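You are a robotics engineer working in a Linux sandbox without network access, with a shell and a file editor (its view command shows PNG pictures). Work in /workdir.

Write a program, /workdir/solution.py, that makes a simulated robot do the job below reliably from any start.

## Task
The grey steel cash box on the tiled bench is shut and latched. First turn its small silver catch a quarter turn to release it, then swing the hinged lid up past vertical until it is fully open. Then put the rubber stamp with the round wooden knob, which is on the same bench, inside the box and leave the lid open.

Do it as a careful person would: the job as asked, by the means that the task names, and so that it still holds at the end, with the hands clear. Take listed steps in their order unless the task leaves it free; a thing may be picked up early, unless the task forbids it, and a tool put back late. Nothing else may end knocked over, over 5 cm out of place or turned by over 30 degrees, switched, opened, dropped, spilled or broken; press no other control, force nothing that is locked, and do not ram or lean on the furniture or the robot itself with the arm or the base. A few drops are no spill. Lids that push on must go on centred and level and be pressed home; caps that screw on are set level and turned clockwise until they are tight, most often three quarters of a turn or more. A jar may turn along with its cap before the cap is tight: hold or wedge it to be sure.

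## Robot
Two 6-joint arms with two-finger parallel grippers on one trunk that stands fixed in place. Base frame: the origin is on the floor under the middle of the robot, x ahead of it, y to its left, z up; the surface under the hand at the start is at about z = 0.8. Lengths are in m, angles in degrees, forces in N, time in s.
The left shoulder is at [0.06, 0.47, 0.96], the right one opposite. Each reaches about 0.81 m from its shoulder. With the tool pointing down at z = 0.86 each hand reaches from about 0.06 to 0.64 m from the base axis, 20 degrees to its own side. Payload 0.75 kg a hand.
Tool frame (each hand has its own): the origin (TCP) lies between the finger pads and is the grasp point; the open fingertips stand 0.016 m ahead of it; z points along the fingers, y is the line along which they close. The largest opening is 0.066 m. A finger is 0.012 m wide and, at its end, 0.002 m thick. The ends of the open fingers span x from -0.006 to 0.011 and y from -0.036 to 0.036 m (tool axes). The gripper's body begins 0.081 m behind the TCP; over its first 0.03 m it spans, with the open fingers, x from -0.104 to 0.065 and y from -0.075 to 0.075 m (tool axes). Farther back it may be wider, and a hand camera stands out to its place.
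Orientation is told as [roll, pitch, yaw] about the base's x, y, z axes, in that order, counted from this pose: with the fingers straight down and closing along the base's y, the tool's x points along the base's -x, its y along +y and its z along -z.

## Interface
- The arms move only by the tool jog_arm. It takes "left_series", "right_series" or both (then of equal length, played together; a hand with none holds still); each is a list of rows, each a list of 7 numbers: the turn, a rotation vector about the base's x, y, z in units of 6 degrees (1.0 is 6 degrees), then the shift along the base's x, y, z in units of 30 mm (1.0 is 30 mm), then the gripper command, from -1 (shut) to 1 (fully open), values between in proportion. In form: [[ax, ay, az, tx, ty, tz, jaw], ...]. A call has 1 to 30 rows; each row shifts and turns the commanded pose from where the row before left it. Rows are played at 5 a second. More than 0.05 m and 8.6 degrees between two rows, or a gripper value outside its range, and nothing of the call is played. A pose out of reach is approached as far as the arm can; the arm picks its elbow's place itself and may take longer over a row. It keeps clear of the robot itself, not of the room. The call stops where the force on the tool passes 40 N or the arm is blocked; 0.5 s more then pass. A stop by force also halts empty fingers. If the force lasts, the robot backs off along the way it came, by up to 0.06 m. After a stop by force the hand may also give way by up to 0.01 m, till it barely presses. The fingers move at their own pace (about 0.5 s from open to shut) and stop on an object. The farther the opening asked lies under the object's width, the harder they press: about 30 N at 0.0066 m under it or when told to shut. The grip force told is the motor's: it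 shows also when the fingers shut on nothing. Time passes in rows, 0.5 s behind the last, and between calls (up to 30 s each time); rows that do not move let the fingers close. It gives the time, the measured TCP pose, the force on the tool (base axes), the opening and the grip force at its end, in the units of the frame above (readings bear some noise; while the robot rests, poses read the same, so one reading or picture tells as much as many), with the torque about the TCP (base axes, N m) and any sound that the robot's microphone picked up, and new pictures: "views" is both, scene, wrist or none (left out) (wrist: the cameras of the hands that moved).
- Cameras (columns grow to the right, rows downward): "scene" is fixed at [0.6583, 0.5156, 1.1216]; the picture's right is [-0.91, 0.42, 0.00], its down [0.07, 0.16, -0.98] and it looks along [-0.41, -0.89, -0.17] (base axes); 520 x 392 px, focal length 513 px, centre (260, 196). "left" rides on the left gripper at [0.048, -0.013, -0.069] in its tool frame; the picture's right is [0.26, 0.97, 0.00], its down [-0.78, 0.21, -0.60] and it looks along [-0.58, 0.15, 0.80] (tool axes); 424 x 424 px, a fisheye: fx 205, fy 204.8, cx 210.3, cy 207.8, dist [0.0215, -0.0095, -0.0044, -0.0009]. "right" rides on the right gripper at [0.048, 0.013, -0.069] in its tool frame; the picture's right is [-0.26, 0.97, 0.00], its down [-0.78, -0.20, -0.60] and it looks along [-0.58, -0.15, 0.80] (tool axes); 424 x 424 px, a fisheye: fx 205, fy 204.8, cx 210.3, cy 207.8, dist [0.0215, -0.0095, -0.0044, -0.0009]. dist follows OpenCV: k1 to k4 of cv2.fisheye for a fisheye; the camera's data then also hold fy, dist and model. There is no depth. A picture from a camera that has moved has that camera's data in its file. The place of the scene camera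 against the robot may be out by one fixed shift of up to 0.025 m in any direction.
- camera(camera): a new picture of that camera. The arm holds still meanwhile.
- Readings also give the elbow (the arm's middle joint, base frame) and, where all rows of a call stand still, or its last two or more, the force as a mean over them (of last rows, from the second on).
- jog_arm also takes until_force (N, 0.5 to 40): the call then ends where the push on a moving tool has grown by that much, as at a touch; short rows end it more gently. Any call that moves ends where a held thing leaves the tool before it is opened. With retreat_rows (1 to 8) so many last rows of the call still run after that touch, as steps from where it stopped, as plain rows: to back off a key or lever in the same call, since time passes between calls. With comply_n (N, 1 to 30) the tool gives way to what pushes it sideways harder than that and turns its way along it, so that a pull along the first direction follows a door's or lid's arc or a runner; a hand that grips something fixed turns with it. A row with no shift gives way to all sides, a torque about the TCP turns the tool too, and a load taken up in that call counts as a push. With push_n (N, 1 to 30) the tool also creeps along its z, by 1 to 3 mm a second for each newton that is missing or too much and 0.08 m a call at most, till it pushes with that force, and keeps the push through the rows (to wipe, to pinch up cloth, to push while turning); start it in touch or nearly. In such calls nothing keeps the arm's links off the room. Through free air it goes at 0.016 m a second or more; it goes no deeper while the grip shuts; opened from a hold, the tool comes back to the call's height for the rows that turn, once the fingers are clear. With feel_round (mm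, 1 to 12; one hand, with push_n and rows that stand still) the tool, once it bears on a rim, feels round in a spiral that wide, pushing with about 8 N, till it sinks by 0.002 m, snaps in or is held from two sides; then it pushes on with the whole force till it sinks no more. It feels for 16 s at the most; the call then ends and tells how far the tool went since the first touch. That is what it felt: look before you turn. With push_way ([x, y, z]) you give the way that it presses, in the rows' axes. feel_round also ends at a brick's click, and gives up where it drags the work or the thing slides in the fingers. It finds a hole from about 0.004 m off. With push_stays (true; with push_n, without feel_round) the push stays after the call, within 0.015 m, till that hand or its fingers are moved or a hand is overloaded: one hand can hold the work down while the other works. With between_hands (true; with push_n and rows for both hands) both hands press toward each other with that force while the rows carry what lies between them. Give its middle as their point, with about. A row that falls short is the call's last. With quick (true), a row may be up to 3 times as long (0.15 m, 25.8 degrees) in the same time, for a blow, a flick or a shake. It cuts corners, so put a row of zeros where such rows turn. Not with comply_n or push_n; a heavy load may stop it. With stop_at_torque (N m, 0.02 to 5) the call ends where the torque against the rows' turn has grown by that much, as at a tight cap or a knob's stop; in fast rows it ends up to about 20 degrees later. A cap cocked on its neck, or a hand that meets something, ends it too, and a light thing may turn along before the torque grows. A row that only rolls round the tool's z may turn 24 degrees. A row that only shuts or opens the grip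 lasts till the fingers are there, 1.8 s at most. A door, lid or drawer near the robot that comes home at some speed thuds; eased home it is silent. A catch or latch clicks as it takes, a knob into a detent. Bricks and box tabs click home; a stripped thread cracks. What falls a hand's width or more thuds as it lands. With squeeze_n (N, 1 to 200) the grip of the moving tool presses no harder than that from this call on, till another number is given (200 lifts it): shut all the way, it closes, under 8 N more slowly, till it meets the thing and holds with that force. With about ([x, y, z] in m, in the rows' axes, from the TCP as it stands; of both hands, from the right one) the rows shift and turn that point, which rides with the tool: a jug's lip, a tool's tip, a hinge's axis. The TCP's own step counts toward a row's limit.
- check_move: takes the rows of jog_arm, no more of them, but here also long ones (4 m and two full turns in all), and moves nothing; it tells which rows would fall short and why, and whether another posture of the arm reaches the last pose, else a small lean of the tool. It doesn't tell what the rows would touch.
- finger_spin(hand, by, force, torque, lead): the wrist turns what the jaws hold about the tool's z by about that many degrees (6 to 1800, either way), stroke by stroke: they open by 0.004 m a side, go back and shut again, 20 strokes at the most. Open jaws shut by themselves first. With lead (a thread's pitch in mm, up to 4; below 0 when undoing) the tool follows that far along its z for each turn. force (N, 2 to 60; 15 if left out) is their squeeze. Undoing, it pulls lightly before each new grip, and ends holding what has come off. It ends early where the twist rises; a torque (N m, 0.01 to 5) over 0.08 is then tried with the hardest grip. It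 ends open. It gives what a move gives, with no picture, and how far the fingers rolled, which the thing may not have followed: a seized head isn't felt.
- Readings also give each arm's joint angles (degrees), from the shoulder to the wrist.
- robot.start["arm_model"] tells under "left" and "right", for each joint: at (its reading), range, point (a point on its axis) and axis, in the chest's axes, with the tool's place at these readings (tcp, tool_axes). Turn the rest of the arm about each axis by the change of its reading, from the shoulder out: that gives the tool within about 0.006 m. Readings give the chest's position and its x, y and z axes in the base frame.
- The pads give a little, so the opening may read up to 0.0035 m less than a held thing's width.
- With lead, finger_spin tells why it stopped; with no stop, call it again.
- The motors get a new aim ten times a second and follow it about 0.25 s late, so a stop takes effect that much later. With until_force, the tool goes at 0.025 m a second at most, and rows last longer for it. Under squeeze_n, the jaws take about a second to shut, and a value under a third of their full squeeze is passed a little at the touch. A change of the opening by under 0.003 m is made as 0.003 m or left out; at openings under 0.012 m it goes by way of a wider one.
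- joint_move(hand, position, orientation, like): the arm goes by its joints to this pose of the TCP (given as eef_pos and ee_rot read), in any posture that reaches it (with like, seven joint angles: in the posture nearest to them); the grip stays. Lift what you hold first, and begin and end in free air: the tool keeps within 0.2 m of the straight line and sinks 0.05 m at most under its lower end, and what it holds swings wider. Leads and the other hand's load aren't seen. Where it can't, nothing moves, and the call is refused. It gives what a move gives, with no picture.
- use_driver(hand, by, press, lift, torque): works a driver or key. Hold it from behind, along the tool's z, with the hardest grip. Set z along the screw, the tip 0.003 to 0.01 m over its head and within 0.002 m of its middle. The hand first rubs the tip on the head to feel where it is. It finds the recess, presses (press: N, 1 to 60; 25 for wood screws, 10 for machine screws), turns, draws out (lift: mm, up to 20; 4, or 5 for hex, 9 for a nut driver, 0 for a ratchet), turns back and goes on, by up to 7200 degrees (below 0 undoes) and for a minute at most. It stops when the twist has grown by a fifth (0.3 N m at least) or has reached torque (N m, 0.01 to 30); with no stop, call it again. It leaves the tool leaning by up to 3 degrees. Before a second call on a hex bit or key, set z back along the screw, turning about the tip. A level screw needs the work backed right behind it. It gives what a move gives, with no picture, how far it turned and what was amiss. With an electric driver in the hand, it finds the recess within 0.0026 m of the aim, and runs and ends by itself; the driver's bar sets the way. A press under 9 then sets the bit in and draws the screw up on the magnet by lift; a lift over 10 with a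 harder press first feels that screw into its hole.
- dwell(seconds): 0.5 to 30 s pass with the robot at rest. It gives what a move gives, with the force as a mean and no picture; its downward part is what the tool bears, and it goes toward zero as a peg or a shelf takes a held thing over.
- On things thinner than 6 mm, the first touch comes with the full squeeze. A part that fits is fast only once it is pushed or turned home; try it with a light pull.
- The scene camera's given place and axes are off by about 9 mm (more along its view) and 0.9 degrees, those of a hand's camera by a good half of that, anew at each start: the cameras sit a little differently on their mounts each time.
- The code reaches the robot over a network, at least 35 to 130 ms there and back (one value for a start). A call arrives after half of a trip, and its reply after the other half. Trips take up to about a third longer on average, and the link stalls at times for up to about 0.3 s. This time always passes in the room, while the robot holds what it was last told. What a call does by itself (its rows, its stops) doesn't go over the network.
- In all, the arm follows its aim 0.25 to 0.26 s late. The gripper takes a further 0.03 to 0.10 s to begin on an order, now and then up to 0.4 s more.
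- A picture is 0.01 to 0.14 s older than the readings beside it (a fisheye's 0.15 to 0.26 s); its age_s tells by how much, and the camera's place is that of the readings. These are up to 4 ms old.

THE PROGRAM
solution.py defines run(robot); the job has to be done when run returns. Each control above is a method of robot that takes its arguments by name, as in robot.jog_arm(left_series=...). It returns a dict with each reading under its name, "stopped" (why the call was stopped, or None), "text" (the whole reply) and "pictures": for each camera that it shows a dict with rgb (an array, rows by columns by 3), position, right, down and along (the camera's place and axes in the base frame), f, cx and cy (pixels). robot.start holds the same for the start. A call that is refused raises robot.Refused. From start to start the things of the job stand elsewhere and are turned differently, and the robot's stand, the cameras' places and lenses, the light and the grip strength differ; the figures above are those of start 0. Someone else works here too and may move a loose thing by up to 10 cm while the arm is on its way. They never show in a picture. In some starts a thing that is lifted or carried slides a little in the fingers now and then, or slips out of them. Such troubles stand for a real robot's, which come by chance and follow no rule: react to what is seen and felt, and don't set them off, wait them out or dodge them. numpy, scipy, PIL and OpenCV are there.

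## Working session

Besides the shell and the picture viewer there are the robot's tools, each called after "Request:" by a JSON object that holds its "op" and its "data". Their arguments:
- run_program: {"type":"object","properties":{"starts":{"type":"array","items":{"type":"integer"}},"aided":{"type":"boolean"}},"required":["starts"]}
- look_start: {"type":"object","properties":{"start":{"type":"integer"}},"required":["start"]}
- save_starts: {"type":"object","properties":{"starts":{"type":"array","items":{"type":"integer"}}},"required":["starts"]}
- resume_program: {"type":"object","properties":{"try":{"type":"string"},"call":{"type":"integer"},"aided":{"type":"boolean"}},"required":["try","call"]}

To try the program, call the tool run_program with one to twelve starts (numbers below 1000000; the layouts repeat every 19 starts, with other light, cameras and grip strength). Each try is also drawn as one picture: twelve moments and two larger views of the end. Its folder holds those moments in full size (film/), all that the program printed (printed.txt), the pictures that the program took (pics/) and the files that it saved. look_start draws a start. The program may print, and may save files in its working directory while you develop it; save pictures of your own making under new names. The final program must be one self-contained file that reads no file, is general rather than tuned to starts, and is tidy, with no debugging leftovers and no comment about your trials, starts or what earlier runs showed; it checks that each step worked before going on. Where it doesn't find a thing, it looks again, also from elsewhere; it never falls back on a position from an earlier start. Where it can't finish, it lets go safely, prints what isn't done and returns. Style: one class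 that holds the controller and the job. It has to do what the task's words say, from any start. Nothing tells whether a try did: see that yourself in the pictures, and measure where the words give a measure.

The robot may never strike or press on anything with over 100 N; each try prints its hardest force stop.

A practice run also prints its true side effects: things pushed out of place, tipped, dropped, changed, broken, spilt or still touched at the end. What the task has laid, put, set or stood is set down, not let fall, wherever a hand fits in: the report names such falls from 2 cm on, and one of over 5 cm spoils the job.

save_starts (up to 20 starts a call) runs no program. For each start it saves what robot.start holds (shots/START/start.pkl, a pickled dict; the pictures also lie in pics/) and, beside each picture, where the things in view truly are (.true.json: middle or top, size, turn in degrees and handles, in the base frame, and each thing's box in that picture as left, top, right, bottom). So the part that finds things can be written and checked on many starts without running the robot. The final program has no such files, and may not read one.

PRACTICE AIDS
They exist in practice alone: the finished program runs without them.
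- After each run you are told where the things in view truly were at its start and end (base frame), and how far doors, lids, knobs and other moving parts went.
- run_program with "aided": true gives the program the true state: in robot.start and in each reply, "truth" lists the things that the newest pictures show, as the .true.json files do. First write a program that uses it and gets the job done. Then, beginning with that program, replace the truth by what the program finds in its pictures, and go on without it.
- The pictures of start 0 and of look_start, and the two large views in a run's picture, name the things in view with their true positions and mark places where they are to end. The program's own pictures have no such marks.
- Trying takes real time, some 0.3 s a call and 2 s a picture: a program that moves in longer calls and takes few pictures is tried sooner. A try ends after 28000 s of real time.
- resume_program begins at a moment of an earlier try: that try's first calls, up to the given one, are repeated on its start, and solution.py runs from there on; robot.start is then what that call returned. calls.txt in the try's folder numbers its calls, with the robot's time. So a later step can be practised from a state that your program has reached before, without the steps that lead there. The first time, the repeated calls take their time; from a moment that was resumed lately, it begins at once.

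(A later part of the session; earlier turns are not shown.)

```bash
cd /workdir && ls && wc -l src/*.py dev/harness.py && cat mk.sh && cat src/a_head.py
```

```text
__pycache__
dev
mk.sh
pics
runs
shots
solution.py
src
start0
  340 src/a_head.py
  398 src/b_see.py
  204 src/c_move.py
  136 src/d_plan.py
  187 src/e_job.py
    4 src/f_run.py
   62 dev/harness.py
 1331 total
#!/bin/bash
cd /workdir; cat src/[a-y]_*.py > solution.py; [ "$1" = final ] || cat dev/harness.py >> solution.py; python -m py_compile solution.py && wc -l solution.py
"""Unlatch the cash box, swing its lid fully open and put the rubber stamp inside.

The hand cameras are calibrated on the robot's own fingers. The box is found by
fitting its edges and the stamp by fitting its outline, anew before each touch.
Lengths are in m and angles in degrees, except in the estimator (radians).
"""
from contextlib import suppress
from functools import lru_cache, partial
from itertools import product
from types import SimpleNamespace

import cv2
import numpy as np
from scipy.ndimage import gaussian_filter1d, maximum_filter
from scipy.spatial.distance import cdist
from scipy.spatial.transform import Rotation

X, Y, Z = np.eye(3)

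# The workplace: the bench with what lies flat on it, the robot's platform and trunk, the goods at the far side.
BENCH = 0.8
WORK_LOW, WORK_HIGH = np.array([0.2, -0.55]), np.array([0.67, 0.35])
FIXED_BLOCKS = {"bench": ([-0.3, -1.0, 0.5], [1.2, 1.0, BENCH + 0.016]),
                "platform": ([-0.3, -0.7, 0.5], [0.17, 0.7, 0.84]),
                "trunk": ([-0.3, -0.12, 0.5], [0.08, 0.12, 1.5]),
                "goods": ([0.68, -1.0, 0.5], [1.2, 1.0, 0.95])}

# Viewpoints for a search: hand, place looked at, distance, lean and swing.
BOX_VIEWS = [("left", (0.44, 0.03), 0.42, 25, 0), ("right", (0.44, 0.0), 0.42, 25, 0),
             ("left", (0.48, 0.1), 0.36, 15, 30), ("right", (0.38, -0.12), 0.36, 15, -30),
             ("left", (0.34, 0.0), 0.38, 15, -15), ("left", (0.44, 0.22), 0.4, 10, 0)]
STAMP_VIEWS = [("right", (0.42, -0.25), 0.36, 15, 0), ("right", (0.38, -0.08), 0.34, 15, 0),
               ("left", (0.4, 0.15), 0.36, 15, 0), ("right", (0.54, -0.3), 0.32, 20, 0),
               ("right", (0.32, -0.4), 0.32, 10, 0), ("left", (0.54, 0.0), 0.32, 30, 0)]

# The arms. Joints: waist, shoulder, elbow, forearm roll, wrist bend, wrist roll.
SIDE = {"left": 1, "right": -1}
OTHER = {"left": "right", "right": "left"}
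SHOULDER = {hand: np.array([0.06, 0.47 * side, 0.96]) for hand, side in SIDE.items()}
UPPER_ARM, FOREARM, HAND_LENGTH, ELBOW_OFFSET = 0.3059, 0.3, 0.1997, 11.3
JOINT_LOW = np.array([-150, -95, 33, -125, 18, -165])
JOINT_HIGH = np.array([150, 64, 150, 125, 118, 165])
DEAD_BAND = np.array([0.15, 1.3, 0.45, 0.25, 0.35, 0.3])
PARKED = {hand: np.array([-20 * side, -35, 125, 0, 65, 0]) for hand, side in SIDE.items()}
STILL = np.zeros(6)
MAX_GAP = 0.066
TIPS = np.array([0.0027, 0.0, 0.016])
POSE_SPREAD = np.array([0.0035] * 3 + [0.05] * 3)
MOUNT_SPREAD = np.array([0.005] * 3 + [0.008] * 3)
SLOT = {"left": slice(3, 9), "right": slice(9, 15)}

# The cash box in its own frame: origin under its middle, x to its front, z up.
BOX_X, BOX_Y, RIM, LID_TOP, WALL = 0.0745, 0.1, 0.063, 0.067, 0.002
TAB_X, TAB_Y = 0.0927, 0.0247
HINGE = np.array([-0.0767, 0.0, RIM])
PIVOT = np.array([0.083, 0.064, 0.0])
LID_OPEN, CATCH_OPEN = 100, 90

# The stamp in its own frame: origin under its block, z up through the knob.
KNOB = np.array([0.0, 0.0, 0.061])
KNOB_RADIUS = 0.017
STAMP_SPHERES = np.array([[-0.018, 0, 0.014, 0.019], [0.018, 0, 0.014, 0.019], [0, 0, 0.04, 0.012], [*KNOB, KNOB_RADIUS]])

# How the hand works: finger openings, the lid angle at which the fork slips in, the height over the box.
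CATCH_GAP, FORK_GAP, RELEASE_GAP = 0.024, 0.036, 0.052
CATCH_PRESS = 15
FORK_BELOW = -2
PLACE_ABOVE = 0.095

# Spots on the box's floor with their costs, and the cost of passing the stamp on by way of the bench.
BOX_SPOTS = [(200 * np.hypot(x - 0.005, y), np.array([x, y, WALL]))
             for x in (0.005, -0.018, 0.024) for y in (0, -0.025, 0.025, -0.048, 0.048)]
RELAY_COST = 55


def sin(deg):
    return np.sin(np.radians(deg))


def cos(deg):
    return np.cos(np.radians(deg))


def ry(deg):
    c, s = cos(deg), sin(deg)
    return np.array([[c, 0, s], [0, 1, 0], [-s, 0, c]])


def rz(deg):
    c, s = cos(deg), sin(deg)
    return np.array([[c, -s, 0], [s, c, 0], [0, 0, 1]])


def turn(vector):
    return cv2.Rodrigues(np.asarray(vector, float))[0]


def turn_between(start, end):
    return Rotation.from_matrix(end @ start.T).as_rotvec()


def unit(vectors):
    return vectors / (np.linalg.norm(vectors, axis=-1, keepdims=True) + 1e-12)


def wrap(deg):
    return (deg + 180) % 360 - 180


def bearing(vector):
    return np.degrees(np.arctan2(vector[1], vector[0]))


def leaning(heading, lean):
    """The direction that leans from straight down toward a heading."""
    return rz(heading) @ [sin(lean), 0, -cos(lean)]


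def tool_axes(aim, closing):
    """The tool's axes with the fingers along aim, closing as near as may be along closing."""
    y = unit(closing - aim * (closing @ aim))
    return np.column_stack([np.cross(y, aim), y, aim])


def forward(hand, joints):
    """The elbow, the wrist, the TCP and the tool's axes at these joint angles."""
    waist, shoulder, elbow, roll, bend, spin = joints
    lower = rz(waist) @ ry(shoulder + elbow)
    axes = lower @ rz(roll) @ ry(bend) @ rz(spin)
    at_elbow = SHOULDER[hand] + UPPER_ARM * rz(waist) @ ry(shoulder + ELBOW_OFFSET)[:, 2]
    at_wrist = at_elbow + FOREARM * lower[:, 2]
    return at_elbow, at_wrist, at_wrist + HAND_LENGTH * axes[:, 2], axes


def inverse(hand, tcp, axes):
    """The joint angles for a pose; a pose too far away gives the stretched arm."""
    wrist = tcp - HAND_LENGTH * axes[:, 2] - SHOULDER[hand]
    fold = (wrist @ wrist - UPPER_ARM ** 2 - FOREARM ** 2) / (2 * UPPER_ARM * FOREARM)
    fold = np.degrees(np.arccos(np.clip(fold, -1, 1)))
    slope = (bearing([wrist[2], np.hypot(*wrist[:2])])
             - bearing([UPPER_ARM + FOREARM * cos(fold), FOREARM * sin(fold)]))
    rest = (rz(bearing(wrist)) @ ry(slope + fold)).T @ axes
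    return np.array([bearing(wrist), slope - ELBOW_OFFSET, fold + ELBOW_OFFSET, bearing(rest[:, 2]),
                     np.degrees(np.arccos(np.clip(rest[2, 2], -1, 1))),
                     bearing([-rest[2, 0], rest[2, 1]])])


def strain(joints):
    """How awkward a posture is; infinite where it is too near the arm's limits."""
    if (joints < JOINT_LOW).any() or (joints > JOINT_HIGH).any():
        return np.inf
    return (0.08 * abs(joints[3]) + 0.4 * max(0, 60 - joints[2]) + 1.5 * max(0, 47 - joints[2])
            + 0.3 * max(0, 35 - joints[4]) + 0.1 * max(0, abs(joints[5]) - 130))


def rows_between(start, end, step):
    """Rows of jog_arm, without the gripper's value, that lead from one pose to another."""
    rotation, shift = np.degrees(turn_between(start[1], end[1])), end[0] - start[0]
    count = int(np.ceil(max(np.linalg.norm(rotation) / 7, np.linalg.norm(shift) / step, 1)))
    return [np.concatenate([rotation / 6, shift / 0.03]) / count] * count


def finger_section(gap, depth):
    """The corners of a finger's cross-section, so far behind its tip (tool frame)."""
    xs = -0.0021 - 0.362 * depth, 0.0076 + 0.203 * depth
    ys = gap / 2 + 0.1 * depth, gap / 2 + 0.002 + 0.432 * min(depth, 0.05)
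    return np.array([[x, y, TIPS[2] - depth] for x in xs for y in ys])


@lru_cache(maxsize=None)
def hand_spheres(gap):
    """Spheres (x, y, z, radius) that fill the gripper, in the tool frame."""
    spheres = [[x, y, -0.097, 0.019] for x in (-0.014, 0.014) for y in np.linspace(-0.06, 0.06, 6)]
    spheres += [[0.047, y, z, 0.02] for y in (-0.015, 0.015) for z in (-0.08, -0.1)]
    spheres += [[x, 0, z, 0.027] for x in (-0.05, -0.08) for z in (-0.105, -0.135)]
    spheres += [[0, 0, z, 0.04] for z in (-0.135, -0.165, -0.2)]
    for depth in (0.002, 0.009, 0.018, 0.029, 0.042, 0.057, 0.075):
        corners = finger_section(gap, depth)
        (x0, y0, z), (x1, y1, _) = corners[0], corners[3]
        radius = (y1 - y0) / 2 + 0.001
        spheres += [[x, side * (y0 + y1) / 2, z, radius]
                    for x in np.linspace(x0 + radius, x1 - radius, 3) for side in (1, -1)]
    return np.array(spheres)


def block(low, high, axes=np.eye(3), origin=np.zeros(3)):
    """A cuboid as its middle, axes and half sizes."""
    low, high = np.array(low, float), np.array(high, float)
    return origin + axes @ (low + high) / 2, axes, (high - low) / 2


def block_corners(cuboid):
    middle, axes, half = cuboid
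    return middle + (np.array(list(product((-1, 1), repeat=3))) * half) @ axes.T


def box_blocks(lid, catch):
    """The parts of the box in its own frame, with lid and catch at these angles."""
    back, front, swing = HINGE[0] + BOX_X, BOX_X - HINGE[0], ry(-lid)
    parts = {
        "body": block([-BOX_X, -BOX_Y, 0], [BOX_X, BOX_Y, RIM if lid else LID_TOP]),
        "tab": block([front, -TAB_Y, 0], [TAB_X - HINGE[0], TAB_Y, LID_TOP - RIM], swing, HINGE),
        "tongue": block([-0.027, -0.0048, 0.068], [0.0085, 0.0048, 0.071], rz(catch), PIVOT),
        "wing": block([-0.0146, -0.0018, 0.071], [0.0078, 0.0018, 0.0843], rz(catch), PIVOT),
        "bracket": block([-0.0085, -0.008, 0.045], [0.007, 0.008, 0.06], origin=PIVOT)}
    if lid:
        parts["lid"] = block([-back, -BOX_Y, 0], [front, BOX_Y, LID_TOP - RIM], swing, HINGE)
    return parts


def edge_samples(cuboid, spacing, eye):
    """Points along a cuboid's edges, with the edges' directions.

    A face seen almost edge-on gives only its near edge, and edges in the bench's shadow give few points.
    """
    middle, axes, half = cuboid
    points, directions = [], []
    for axis, a, b in product(range(3), (-1, 1), (-1, 1)):
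        sides = np.roll([0.0, a, b], axis)
        on_bench = middle[2] + sides[2] * half[2] < 0.001
        count = int(2 * half[axis] / (3 * spacing if on_bench else spacing))
        local = (sides + np.outer((2 * np.arange(count) + 1) / max(count, 1) - 1, np.eye(3)[axis])) * half
        sight = (eye - middle) @ axes - local
        widths = 2 * np.delete(half, axis)[::-1] * unit(np.delete(sight * sides, axis, 1))
        local = local[(widths.min(1) > 0) | (widths.max(1) > 0.03 * np.linalg.norm(sight, axis=1))]
        points.append(middle + local @ axes.T)
        directions.append(np.tile(axes[:, axis], (len(local), 1)))
    return np.concatenate(points), np.concatenate(directions)


def in_sight(points, eye, cuboids):
    """Which of the points no cuboid hides from the eye."""
    seen = np.ones(len(points), bool)
    for middle, axes, half in cuboids:
        start, way = (points - middle) @ axes, (eye - points) @ axes + 1e-12
        near, far = (-half + 1e-4 - start) / way, (half - 1e-4 - start) / way
        seen &= np.minimum(near, far).max(1).clip(0) >= np.maximum(near, far).min(1).clip(None, 1)
    return seen


def stamp_hulls():
    """Point sets whose convex hulls make up the stamp: block, neck and knob."""
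    def rings(profile):
        return np.array([[r * cos(a), r * sin(a), z] for z, r in profile for a in range(0, 360, 24)])
    ball = [(KNOB[2] + KNOB_RADIUS * sin(a), KNOB_RADIUS * cos(a)) for a in range(-30, 91, 20)]
    return [block_corners(block([-0.031, -0.016, 0.004], [0.031, 0.016, 0.018])),
            rings([(0.018, 0.0075), (0.036, 0.0075)]), rings([(0.036, 0.0075)] + ball)]


STAMP_HULLS = stamp_hulls()
STAMP_POINTS = np.concatenate(STAMP_HULLS + [STAMP_HULLS[0][::2] * [1, 1, 0]])
STAMP_RESTS = [np.eye(3), ry(90) @ rz(90), ry(108)]


def project(lens, points):
    """Fisheye pixels of points in the camera's frame."""
    radius = np.hypot(points[..., 0], points[..., 1]) + 1e-12
    angle = np.arctan2(radius, points[..., 2])
    bent = angle * np.polyval(lens.bend, np.minimum(angle, 1.4) ** 2)
    return points[..., :2] * (bent / radius)[..., None] * lens.focus + lens.centre


def pixel_rays(lens, shape):
    """The direction of each pixel in the camera's frame."""
    flat = (np.dstack(np.meshgrid(np.arange(shape[1]), np.arange(shape[0]))) - lens.centre) / lens.focus
    angles = np.linspace(0, 1.4, 200)
    angle = np.interp(np.linalg.norm(flat, axis=2), angles * np.polyval(lens.bend, angles ** 2), angles)
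    return np.dstack([unit(flat) * np.sin(angle)[..., None], np.cos(angle)])


def sample(image, pixels, outside=0):
    if not pixels.size:
        return np.zeros(pixels.shape[:2] + image.shape[2:])
    pixels = pixels.astype(np.float32)
    return cv2.remap(image, pixels[..., 0], pixels[..., 1], cv2.INTER_LINEAR, borderValue=outside)


def fill_hull(image, pixels):
    cv2.fillConvexPoly(image, cv2.convexHull(np.round(pixels * 16).astype(np.int32)), 1, shift=4)


def grow(mask, pixels):
    shape = cv2.getStructuringElement(cv2.MORPH_ELLIPSE, (2 * pixels + 1,) * 2)
    return cv2.dilate(mask.astype(np.uint8), shape) > 0


def peaks_of(scores, count, apart):
    """Row and column of the highest positive peaks of a score map."""
    tops = np.argwhere((scores == cv2.dilate(scores, np.ones((apart, apart)))) & (scores > 0))
    return tops[np.argsort(-scores[tuple(tops.T)])[:count]]


def match_edges(view, hidden, points, directions, reach):
    """For model edge points (camera frame): the picture's edge nearby, its normal and its weight."""
    pixels = project(view.lens, points)
    along = unit(project(view.lens, points + 1e-4 * directions) - pixels)
    normal = along[:, ::-1] * [1, -1]
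    lines = pixels[:, None] + np.arange(-reach - 2, reach + 3)[:, None] * normal[:, None]
    profile = sum(sample(view.colour, lines + k * along[:, None]) for k in (-1.3, 0, 1.3)) / 3
    slope = np.linalg.norm(profile[:, 2:] - profile[:, :-2], axis=2) / 3.46
    before, here, after = slope[:, :-2], slope[:, 1:-1], slope[:, 2:]
    offset = np.arange(-reach, reach + 1) + np.clip(
        0.5 * (before - after) / np.minimum(before - 2 * here + after, -1e-6), -0.5, 0.5)
    covered = sample(hidden, lines[:, 2:-2], 1) > 0
    strength = np.where((here >= before) & (here > after) & ~covered, here, 0)
    appeal = np.minimum(strength, 0.04 + 0.2 * strength) * np.exp(-(offset / (0.9 * reach)) ** 2)
    best = np.arange(len(points)), appeal.argmax(1)
    return SimpleNamespace(pixels=pixels + offset[best][:, None] * normal, normal=normal, miss=offset[best],
                           weight=np.clip(strength[best] / 0.025, 0, 1) ** 2 * ~covered[:, reach],
                           seen=~covered[:, reach])


def fit_edges(view, hidden, place, start, mean, cov, reaches, noise):
    """Fit a model to a picture's edges, under a prior.

    place(x) gives the model's edge points and directions in the camera's frame. The result holds
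    the parameters, and the picture's own information about them as a quadratic form.
    """
    x, prior = start.copy(), np.linalg.inv(cov)
    for reach in reaches:
        match = match_edges(view, hidden, *place(x), reach)

        def misses(at):
            return ((project(view.lens, place(at)[0]) - match.pixels) * match.normal).sum(1)

        miss = misses(x)
        jacobian = np.column_stack([(misses(x + 1e-6 * d) - miss) / 1e-6 for d in np.eye(len(x))])
        step = np.zeros(len(x))
        for _ in range(4):
            weight = match.weight / (1 + ((miss + jacobian @ step) / (0.25 * reach)) ** 2) / noise ** 2
            info, pull = jacobian.T @ (jacobian * weight[:, None]), -jacobian.T @ (weight * miss)
            step = np.linalg.solve(info + prior, pull + prior @ (mean - x))
        x += step
    return SimpleNamespace(x=x, info=info, pull=pull - info @ step)


def edge_support(view, hidden, points, directions):
    """How many model edge points lie on an edge of the picture, and how many are in view."""
    match = match_edges(view, hidden, points, directions, 3)
    return (match.weight * np.exp(-(match.miss / 1.5) ** 4)).sum(), match.seen.sum()
```

```bash
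cd /workdir && cat src/b_see.py
```

```text
class CashBoxJob:
    """The controller of both arms and the job that they do."""

    def __init__(self, robot):
        self.robot = robot
        self.now = robot.start
        self.gap = {hand: min(self.now[hand + "_finger_gap"], MAX_GAP) for hand in SIDE}
        self.lag = {hand: np.zeros(6) for hand in SIDE}
        self.mount = {hand: (np.zeros(6), np.diag(MOUNT_SPREAD ** 2)) for hand in SIDE}
        self.last_posture = {hand: self.joints(hand) for hand in SIDE}
        # The estimate: the box's x, y and yaw, then each tool's true shift and turn from its readings.
        self.state = np.zeros(15)
        self.cov = np.diag(np.concatenate([[1, 1, 1], POSE_SPREAD, POSE_SPREAD]) ** 2)
        self.box_known = False
        self.lid = self.catch = 0
        self.stamp = self.held = None
        self.random = np.random.default_rng(0)

    # ---------------------------------------------------------------- where things are

    def reading(self, hand):
        """The TCP and the tool's axes as the motors tell them."""
        axes = Rotation.from_euler("xyz", self.now[hand + "_ee_rot"], degrees=True).as_matrix()
        return np.array(self.now[hand + "_eef_pos"]), axes @ np.diag([-1.0, 1.0, -1.0])

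    def joints(self, hand):
        return inverse(hand, *self.reading(hand))

    def corrected(self, hand, tcp, axes):
        error = self.state[SLOT[hand]]
        return tcp + error[:3], turn(error[3:]) @ axes

    def pose(self, hand):
        """The TCP and the tool's axes as they truly are, by the estimate."""
        return self.corrected(hand, *self.reading(hand))

    def joints_for(self, hand, tcp, axes):
        error = self.state[SLOT[hand]]
        return inverse(hand, tcp - error[:3], turn(-error[3:]) @ axes)

    def box_frame(self, place=None):
        x, y, yaw = self.state[:3] if place is None else place
        return np.array([x, y, BENCH]), rz(np.degrees(yaw))

    def on_box(self, point):
        origin, axes = self.box_frame()
        return origin + axes @ point

    # ---------------------------------------------------------------- cameras

    def mounting(self, hand, error=None):
        """The camera's place and axes in the tool frame."""
        error, side = self.mount[hand][0] if error is None else error, SIDE[hand]
        axes = tool_axes(unit(np.array([-0.577, 0.153 * side, 0.8022])), np.array([-0.775, 0.205 * side, -0.597]))
        return np.array([0.048, -0.013 * side, -0.07]) + error[:3], turn(error[3:]) @ axes

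    def camera(self, view, error=None):
        """The camera's place and axes in the base frame."""
        error = self.state[SLOT[view.hand]] if error is None else error
        tool = turn(error[3:]) @ view.axes
        return view.tcp + error[:3] + tool @ view.mount[0], tool @ view.mount[1]

    def pixels_of(self, view, points):
        eye, axes = self.camera(view)
        return project(view.lens, (points - eye) @ axes)

    def ground_of(self, view, height):
        """Where each pixel's ray meets the level so high above the bench."""
        eye, axes = self.camera(view)
        rays = view.rays @ axes.T
        return eye + rays * ((BENCH + height - eye[2]) / np.minimum(rays[..., 2:], -1e-3))

    def calibrate(self, view):
        """Refine the camera's mounting from the edges of the fingers in its picture."""
        points, directions = [], []
        for corner, depths in ((3, np.linspace(0.002, 0.03, 12)), (0, np.linspace(0.003, 0.05, 12))):
            line = np.array([finger_section(view.gap, depth)[corner] for depth in depths])
            points += list(line)
            directions += [unit(line[-1] - line[0])] * len(line)
        points += [[x, view.gap / 2, TIPS[2]] for x in np.linspace(0.001, 0.0045, 4)]
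        directions += [X] * 4
        points, directions = (np.concatenate([a, np.multiply(a, [1, -1, 1])]) for a in (points, directions))

        def place(error):
            eye, axes = self.mounting(view.hand, error)
            return (points - eye) @ axes, directions @ axes

        free = np.zeros(view.colour.shape[:2], np.float32)
        mean, cov = self.mount[view.hand]
        starts = [mean] + list(self.random.multivariate_normal(mean, cov, 6))
        fits = [fit_edges(view, free, place, x, mean, cov, (24, 14, 8, 4, 3, 3), 0.8) for x in starts]
        support = [edge_support(view, free, *place(fit.x))[0] for fit in fits]
        if max(support) > 0.7 * len(points):
            fit = fits[int(np.argmax(support))]
            self.mount[view.hand] = fit.x, np.linalg.inv(np.linalg.inv(cov) + fit.info)

    def read_picture(self, hand, calibrate=False):
        """Prepare the hand's newest picture: even out the light, mask the fingers, mark what is wooden."""
        picture = self.now["pictures"][hand]
        lens = SimpleNamespace(focus=np.array([picture["f"], picture["fy"]]), bend=[*picture["dist"][::-1], 1],
                               centre=np.array([picture["cx"], picture["cy"]]))
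        rgb = cv2.GaussianBlur(picture["rgb"].astype(np.float32), (0, 0), 0.7)
        tcp, axes = self.reading(hand)
        view = SimpleNamespace(hand=hand, tcp=tcp, axes=axes, lens=lens, rays=pixel_rays(lens, rgb.shape),
                               gap=self.now[hand + "_finger_gap"], mount=self.mounting(hand))
        self.age_estimate(hand)

        in_lens = view.rays[..., 2] > cos(57.5)
        ground = self.ground_of(view, 0)[..., :2]
        on_bench = in_lens & (ground > WORK_LOW - [0, 0.1]).all(2) & (ground < WORK_HIGH + 0.1).all(2)
        colours = rgb[on_bench if on_bench.sum() > 3000 else in_lens]
        brightness = colours.min(1)
        low, high = np.percentile(brightness, [80, 94])
        view.colour = rgb / np.median(colours[(brightness >= low) & (brightness <= high)], 0).clip(40)

        if calibrate:
            self.calibrate(view)
            view.mount = self.mounting(hand)
        hidden = (~in_lens).astype(np.uint8)
        hidden[[0, -1]] = hidden[:, [0, -1]] = 1
        depths = np.linspace(0, 0.09, 19)
        for side, near, far in [(side, *pair) for side in (1, -1) for pair in zip(depths, depths[1:])]:
            piece = np.concatenate([finger_section(view.gap, near), finger_section(view.gap, far)])
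            piece[[2, 3, 6, 7], 0] += 0.003 * (near > 0.04)
            fill_hull(hidden, project(lens, (piece * [1, side, 1] - view.mount[0]) @ view.mount[1]))
        view.hidden = grow(hidden, 3)

        red, green, blue = np.moveaxis(cv2.GaussianBlur(view.colour, (0, 0), 0.8), 2, 0)
        warmth = (red - blue) / (red + green + blue + 0.15)
        view.wood = (warmth > 0.115) & (green > blue) & (green > 0.4 * red) & ~view.hidden
        view.hidden_from_box = (view.hidden | grow(view.wood, 3)).astype(np.float32)
        return view

    def age_estimate(self, hand):
        """The tool's error changes with the arm's posture: forget it as far as the arm has moved."""
        posture = self.joints(hand)
        change = np.linalg.norm(wrap(posture - self.last_posture[hand]) * [1, 1, 1, 1, 1, 0.25]) + 4
        self.last_posture[hand] = posture
        keep, spread = np.ones(15), np.zeros(15)
        keep[SLOT[hand]], spread[SLOT[hand]] = np.exp(-0.5 * (change / 90) ** 2), POSE_SPREAD
        self.state = self.state * keep
        self.cov = self.cov * np.outer(keep, keep) + np.diag(spread ** 2 * (1 - keep ** 2))

    # ---------------------------------------------------------------- seeing the box

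    def box_edges(self, view, x, parts, names):
        """A function that puts the visible edges of the named parts into the camera's frame."""
        spacing = {"body": 0.006, "lid": 0.008, "tab": 0.0045, "tongue": 0.0031, "wing": 0.0031}
        origin, axes = self.box_frame(x[:3])
        eye = (self.camera(view, x[3:])[0] - origin) @ axes
        points, directions = map(np.concatenate, zip(*[edge_samples(parts[n], spacing[n], eye) for n in names]))
        seen = in_sight(points, eye, parts.values())
        tab_middle, tab_axes, tab_half = parts["tab"]
        from_seam = (points - tab_middle) @ tab_axes + tab_half * X
        seen &= (abs(from_seam) > [1e-4, TAB_Y, 0.0021]).any(1)
        if "lid" in parts:
            seen &= abs(from_seam[:, 0] + 2 * BOX_X) > 1e-4
        points, directions = points[seen], directions[seen]

        def place(at):
            (origin, axes), (eye, camera) = self.box_frame(at[:3]), self.camera(view, at[3:])
            return (points @ axes.T + origin - eye) @ camera, directions @ axes.T @ camera

        return place

    def support(self, view, x, names, lid=None, catch=None):
        """The share of the named parts' visible edges that the picture bears out, and their number."""
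        parts = box_blocks(self.lid if lid is None else lid, self.catch if catch is None else catch)
        hits, count = edge_support(view, view.hidden_from_box, *self.box_edges(view, x, parts, names)(x))
        return hits / (count + 4), count

    def box_guesses(self, view):
        """Places (x, y, yaw) where something grey fills the box's footprint and has edges round its top."""
        cell = 0.004
        xs, ys = (np.arange(low - 0.12, high + 0.12, cell) for low, high in zip(WORK_LOW, WORK_HIGH))
        grid = np.dstack(np.meshgrid(xs, ys, [BENCH], indexing="ij"))
        foot, top = self.pixels_of(view, grid + Z * 0.004), self.pixels_of(view, grid + Z * RIM)
        brightness = view.colour.mean(2)
        grey = np.clip((0.88 - brightness) / 0.08, 0, 2) * (np.ptp(view.colour, axis=2) < 0.3 * brightness + 0.04) - 1
        grey[view.hidden_from_box > 0] = 0
        filled = np.minimum(sample(grey, foot), sample(grey, top))
        filled[grid[..., 0] < WORK_LOW[0]] = -1
        slopes = np.dstack(np.gradient(sample(brightness, top)))
        slopes[grow(sample(view.hidden_from_box, top, 1), 1)] = 0
        span = np.arange(-36, 37) * cell
        offsets = np.dstack(np.meshgrid(span, span, [0], indexing="ij"))

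        def mean_over(image, region):
            kernel = (region / region.sum()).astype(np.float32)
            return cv2.filter2D(image.astype(np.float32), -1, kernel, borderType=cv2.BORDER_CONSTANT)

        yaws, scores = np.arange(0, 180, 5), []
        for yaw in yaws:
            beyond = abs(offsets @ rz(yaw))[..., :2] - [BOX_X, BOX_Y]
            across = abs(slopes @ rz(yaw)[:2, :2])
            score = mean_over(filled, beyond.max(2) < 0) - 0.3 * mean_over(filled, abs(beyond.max(2) - 0.012) < 0.012)
            for axis in (0, 1):
                edges = np.clip((across[..., axis] - 2 * across[..., 1 - axis]) / 0.04, 0, 1)
                side = (abs(beyond[..., axis]) < cell) & (beyond[..., 1 - axis] < 0)
                score += 0.7 * mean_over(cv2.dilate(edges, np.ones((3, 3))), side)
            scores.append(score)
        scores = np.array(scores)
        tops = (scores == maximum_filter(scores, (5, 7, 7), mode=("wrap", "nearest", "nearest"))) & (scores > 0.6)
        best = sorted(np.argwhere(tops), key=lambda index: -scores[tuple(index)])[:8]
        return [[xs[i], ys[j], np.radians(yaws[k])] for k, i, j in best]

    def fit_box(self, view, start, reaches):
        """Fit the box to a picture from a first guess, which binds its place only loosely."""
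        names = ["body", "tab"] + ["lid"] * bool(self.lid)
        slot, parts = SLOT[view.hand], box_blocks(self.lid, self.catch)
        mean, cov = np.concatenate([start[:3], self.state[slot]]), np.diag([0.03 ** 2] * 2 + [0.3 ** 2] * 7)
        cov[3:, 3:] = self.cov[slot, slot]
        fit = SimpleNamespace(x=np.array(start, float))
        for stage in (reaches, (3, 3)):
            place = self.box_edges(view, fit.x, parts, names)
            fit = fit_edges(view, view.hidden_from_box, place, fit.x, mean, cov, stage, 2.0)
        fit.share, fit.count = self.support(view, fit.x, names)
        fit.score = fit.share - 0.004 * (fit.x - mean) @ np.linalg.solve(cov, fit.x - mean)
        if not self.plausible(view, fit):
            fit.score = 0
        return fit

    def plausible(self, view, fit):
        """Whether a fit is near the box's last place or, at first sight, on the bench, well in view and grey."""
        if self.box_known:
            shift = fit.x[:3] - self.state[:3]
            return fit.count > 25 and np.linalg.norm(shift[:2]) < 0.16 and np.cos(shift[2]) > 0.7
        (origin, axes), (eye, camera) = self.box_frame(fit.x[:3]), self.camera(view, fit.x[3:])
        top = np.dstack(np.meshgrid(*np.linspace(-0.85, 0.85, 12) * [[BOX_X], [BOX_Y]], [LID_TOP]))
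        brightness = sample(view.colour.mean(2), project(view.lens, (origin + top @ axes.T - eye) @ camera))
        self.last_grey = np.median(brightness)
        return fit.count > 100 and origin[0] > WORK_LOW[0] + 0.05 and 0.3 < np.median(brightness) < 0.92

    def front_evidence(self, view, x):
        """How well tab and catch show at the side taken for the front."""
        return self.support(view, x, ["tab"])[0] + self.support(view, x, ["tongue", "wing"])[0]

    def search_box(self, view):
        """The best fit of the box: near its last place, else anywhere in the picture; None if there is no guess."""
        slot, fits = SLOT[view.hand], []
        error = self.state[slot]

        def best():
            return max(fits, key=lambda fit: fit.score, default=None)

        def scatter(x, count):
            spread = np.concatenate([[0.012, 0.012, 0.04], np.sqrt(self.cov.diagonal()[slot]) / 2])
            return [self.fit_box(view, start, (12, 8, 5)) for start in self.random.normal(x, spread, (count, 9))]

        if self.box_known:
            last = np.concatenate([self.state[:3], error])
            fits += [self.fit_box(view, last, reaches) for reaches in ((5,), (12, 8, 5))] + scatter(last, 6)
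        if not fits or best().score < 0.84:
            for guess, half_turn in product(self.box_guesses(view), (0, np.pi)):
                if not self.box_known or np.cos(guess[2] + half_turn - self.state[2]) > 0.6:
                    fits.append(self.fit_box(view, np.concatenate([guess + half_turn * Z, error]), (14, 10, 7, 4)))
            for rank in (0, 1, 2, 0, 0)[:len(fits)]:
                fits += scatter(sorted(fits, key=lambda fit: -fit.score)[rank].x, 6)
        if self.box_known or not fits:
            return best()
        both = [best(), self.fit_box(view, best().x + np.pi * np.eye(9)[2], (5,))]
        evidence = [self.front_evidence(view, fit.x) for fit in both]
        self.last_evidence = evidence
        return both[int(np.argmax(evidence))] if abs(evidence[0] - evidence[1]) > 0.25 else None

    def see_box(self, view):
        """Find the box in a picture and update the estimate; tells whether it was found."""
        return self.adopt(view, self.search_box(view))

    def adopt(self, view, fit):
        """Update the estimate by a fit of the box, if it is a good one."""
        self.last_fit = fit
        if fit is None or fit.score < (0.63 if self.lid else 0.7):
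            return False
        used = np.r_[0:3, SLOT[view.hand]]
        fit.x[2] = self.state[2] + np.radians(wrap(np.degrees(fit.x[2] - self.state[2])))
        if not self.box_known or not self.fuse(fit, used, 25):
            self.state[:3] = fit.x[:3]
            self.loosen_box(0.1, 60)
            self.fuse(fit, used, np.inf)
        self.box_known = True
        return True

    def fuse(self, fit, used, limit):
        """Merge a fit into the estimate, unless the two disagree by more than the limit."""
        prior = np.linalg.inv(self.cov)
        info, pull, off = prior.copy(), np.zeros(15), fit.x - self.state[used]
        info[np.ix_(used, used)] += fit.info
        pull[used] = fit.pull + fit.info @ off
        step = np.linalg.solve(info, pull)
        rest = step[used] - off
        if step @ prior @ step + rest @ fit.info @ rest - 2 * fit.pull @ rest > limit:
            return False
        self.state, self.cov = self.state + step, np.linalg.inv(info)
        self.cov = (self.cov + self.cov.T) / 2
        return True

    def loosen_box(self, shift, angle):
        self.cov[:3, :3] += np.diag([shift, shift, np.radians(angle)]) ** 2

    def measure(self, view, x, part, angles):
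        """The angle of the lid or the catch that fits the picture best, or None where none fits."""
        names, shares = ["lid", "tab"] if part == "lid" else ["tongue", "wing"], []
        for angle in angles:
            place = self.box_edges(view, x, box_blocks(**{"lid": self.lid, "catch": self.catch, part: angle}), names)

            def shifted(shift):
                return place(x + np.pad(shift, (3, 3)))

            fit = fit_edges(view, view.hidden_from_box, shifted, np.zeros(3), np.zeros(3),
                            np.eye(3) * 0.0012 ** 2, (4, 3), 1.0)
            hits, count = edge_support(view, view.hidden_from_box, *shifted(fit.x))
            shares.append(hits / max(count + 4, 30))
        shares = self.last_shares = gaussian_filter1d(shares, 1.0)
        return angles[int(np.argmax(shares))] if max(shares) > (0.6 if part == "lid" else 0.5) else None

    def see_catch(self, view):
        """Find the box and measure how far its catch is turned; tells whether that worked."""
        fit = self.search_box(view)
        angle = self.measure(view, fit.x, "catch", range(-9, 103, 3)) if self.adopt(view, fit) else None
        if angle is not None:
            self.catch = np.clip(angle, 0, CATCH_OPEN)
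        return angle is not None

    def see_lid(self, view):
        """Find the box and measure how far its lid is open; tells whether the picture showed that clearly."""
        before, self.lid = self.lid, LID_OPEN
        fit = self.search_box(view)
        self.lid = self.measure(view, fit.x, "lid", range(70, 110, 2)) or 0
        fit = self.search_box(view)
        if (self.lid or self.support(view, fit.x, ["tab"])[0] > 0.5) and self.adopt(view, fit):
            return True
        self.lid = before
        return False

    # ---------------------------------------------------------------- seeing the stamp

    @staticmethod
    def stamp_frame(x, y, yaw, rest):
        """The frame of a stamp that rests on the bench with its middle over (x, y)."""
        axes = rz(yaw) @ STAMP_RESTS[rest]
        middle = axes @ KNOB * 0.6
        return np.array([x - middle[0], y - middle[1], BENCH - (STAMP_POINTS @ axes[2]).min()]), axes

    def stamp_score(self, view, place, rest):
        """How much of the stamp's outline is filled with wood, less the wood just outside it."""
        origin, axes = self.stamp_frame(*place, rest)
        hulls = [self.pixels_of(view, origin + hull @ axes.T) for hull in STAMP_HULLS]
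        every = np.concatenate(hulls)
        rim = max(2, int(0.1 * np.ptp(every, axis=0).max()))
        low, high = every.min(0).astype(int) - rim - 1, every.max(0).astype(int) + rim + 2
        if rim > 40 or (low < -60).any() or (high > np.array(view.wood.shape[::-1]) + 60).any():
            return -1
        low = low.clip(0)
        window = np.s_[low[1]:max(high[1], 0), low[0]:max(high[0], 0)]
        wood, free = view.wood[window], ~view.hidden[window]
        if not wood.any():
            return 0
        outline = np.zeros(wood.shape, np.uint8)
        for hull in hulls:
            fill_hull(outline, hull - low)
        inside = outline > 0
        ring = grow(outline, rim) & ~inside
        shown = max((inside & free).sum(), 0.7 * inside.sum(), 40)
        return ((wood & inside).sum() - (wood & ring).sum()) / shown

    def see_stamp(self, view):
        """Find the stamp on the bench, standing or lying; tells whether it was found."""
        cell = 0.003
        grid = np.dstack(np.meshgrid(*[np.arange(a, b, cell) for a, b in zip(WORK_LOW - 0.03, WORK_HIGH)],
                                     [BENCH + 0.035], indexing="ij"))
        wood = sample(view.wood.astype(np.float32), self.pixels_of(view, grid))
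        spots = cv2.GaussianBlur(wood, (0, 0), 6) - 1.5 * cv2.GaussianBlur(wood, (0, 0), 16)
        eye, found = self.camera(view)[0], []
        for spot in peaks_of(spots - 0.05, 3, 15):
            ray = grid[tuple(spot)] - eye
            for rest, height in enumerate((0.04, 0.018, 0.025)):
                x, y, _ = eye + ray * (BENCH + height - eye[2]) / ray[2]
                place = max((np.array([x, y, yaw]) for yaw in range(0, 360 if rest else 180, 30)),
                            key=lambda p: self.stamp_score(view, p, rest))
                score, size = self.stamp_score(view, place, rest), 0.008
                while size > 0.0004:
                    nearby = [place + side * size * d for d in np.diag([1, 1, 2500]) for side in (1, -1)]
                    scores = [self.stamp_score(view, p, rest) for p in nearby]
                    if max(scores) > score:
                        score, place = max(scores), nearby[int(np.argmax(scores))]
                    else:
                        size /= 2
                if place[0] < WORK_HIGH[0]:
                    found.append((score - 0.06 * bool(rest), rest, place))
        score, rest, place = max(found, key=lambda f: f[0], default=(0, 0, None))
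        if score < 0.5:
            return False
        origin, axes = self.stamp_frame(*place, rest)
        self.stamp = SimpleNamespace(origin=origin, axes=axes, upright=rest == 0, score=score)
        return True
```

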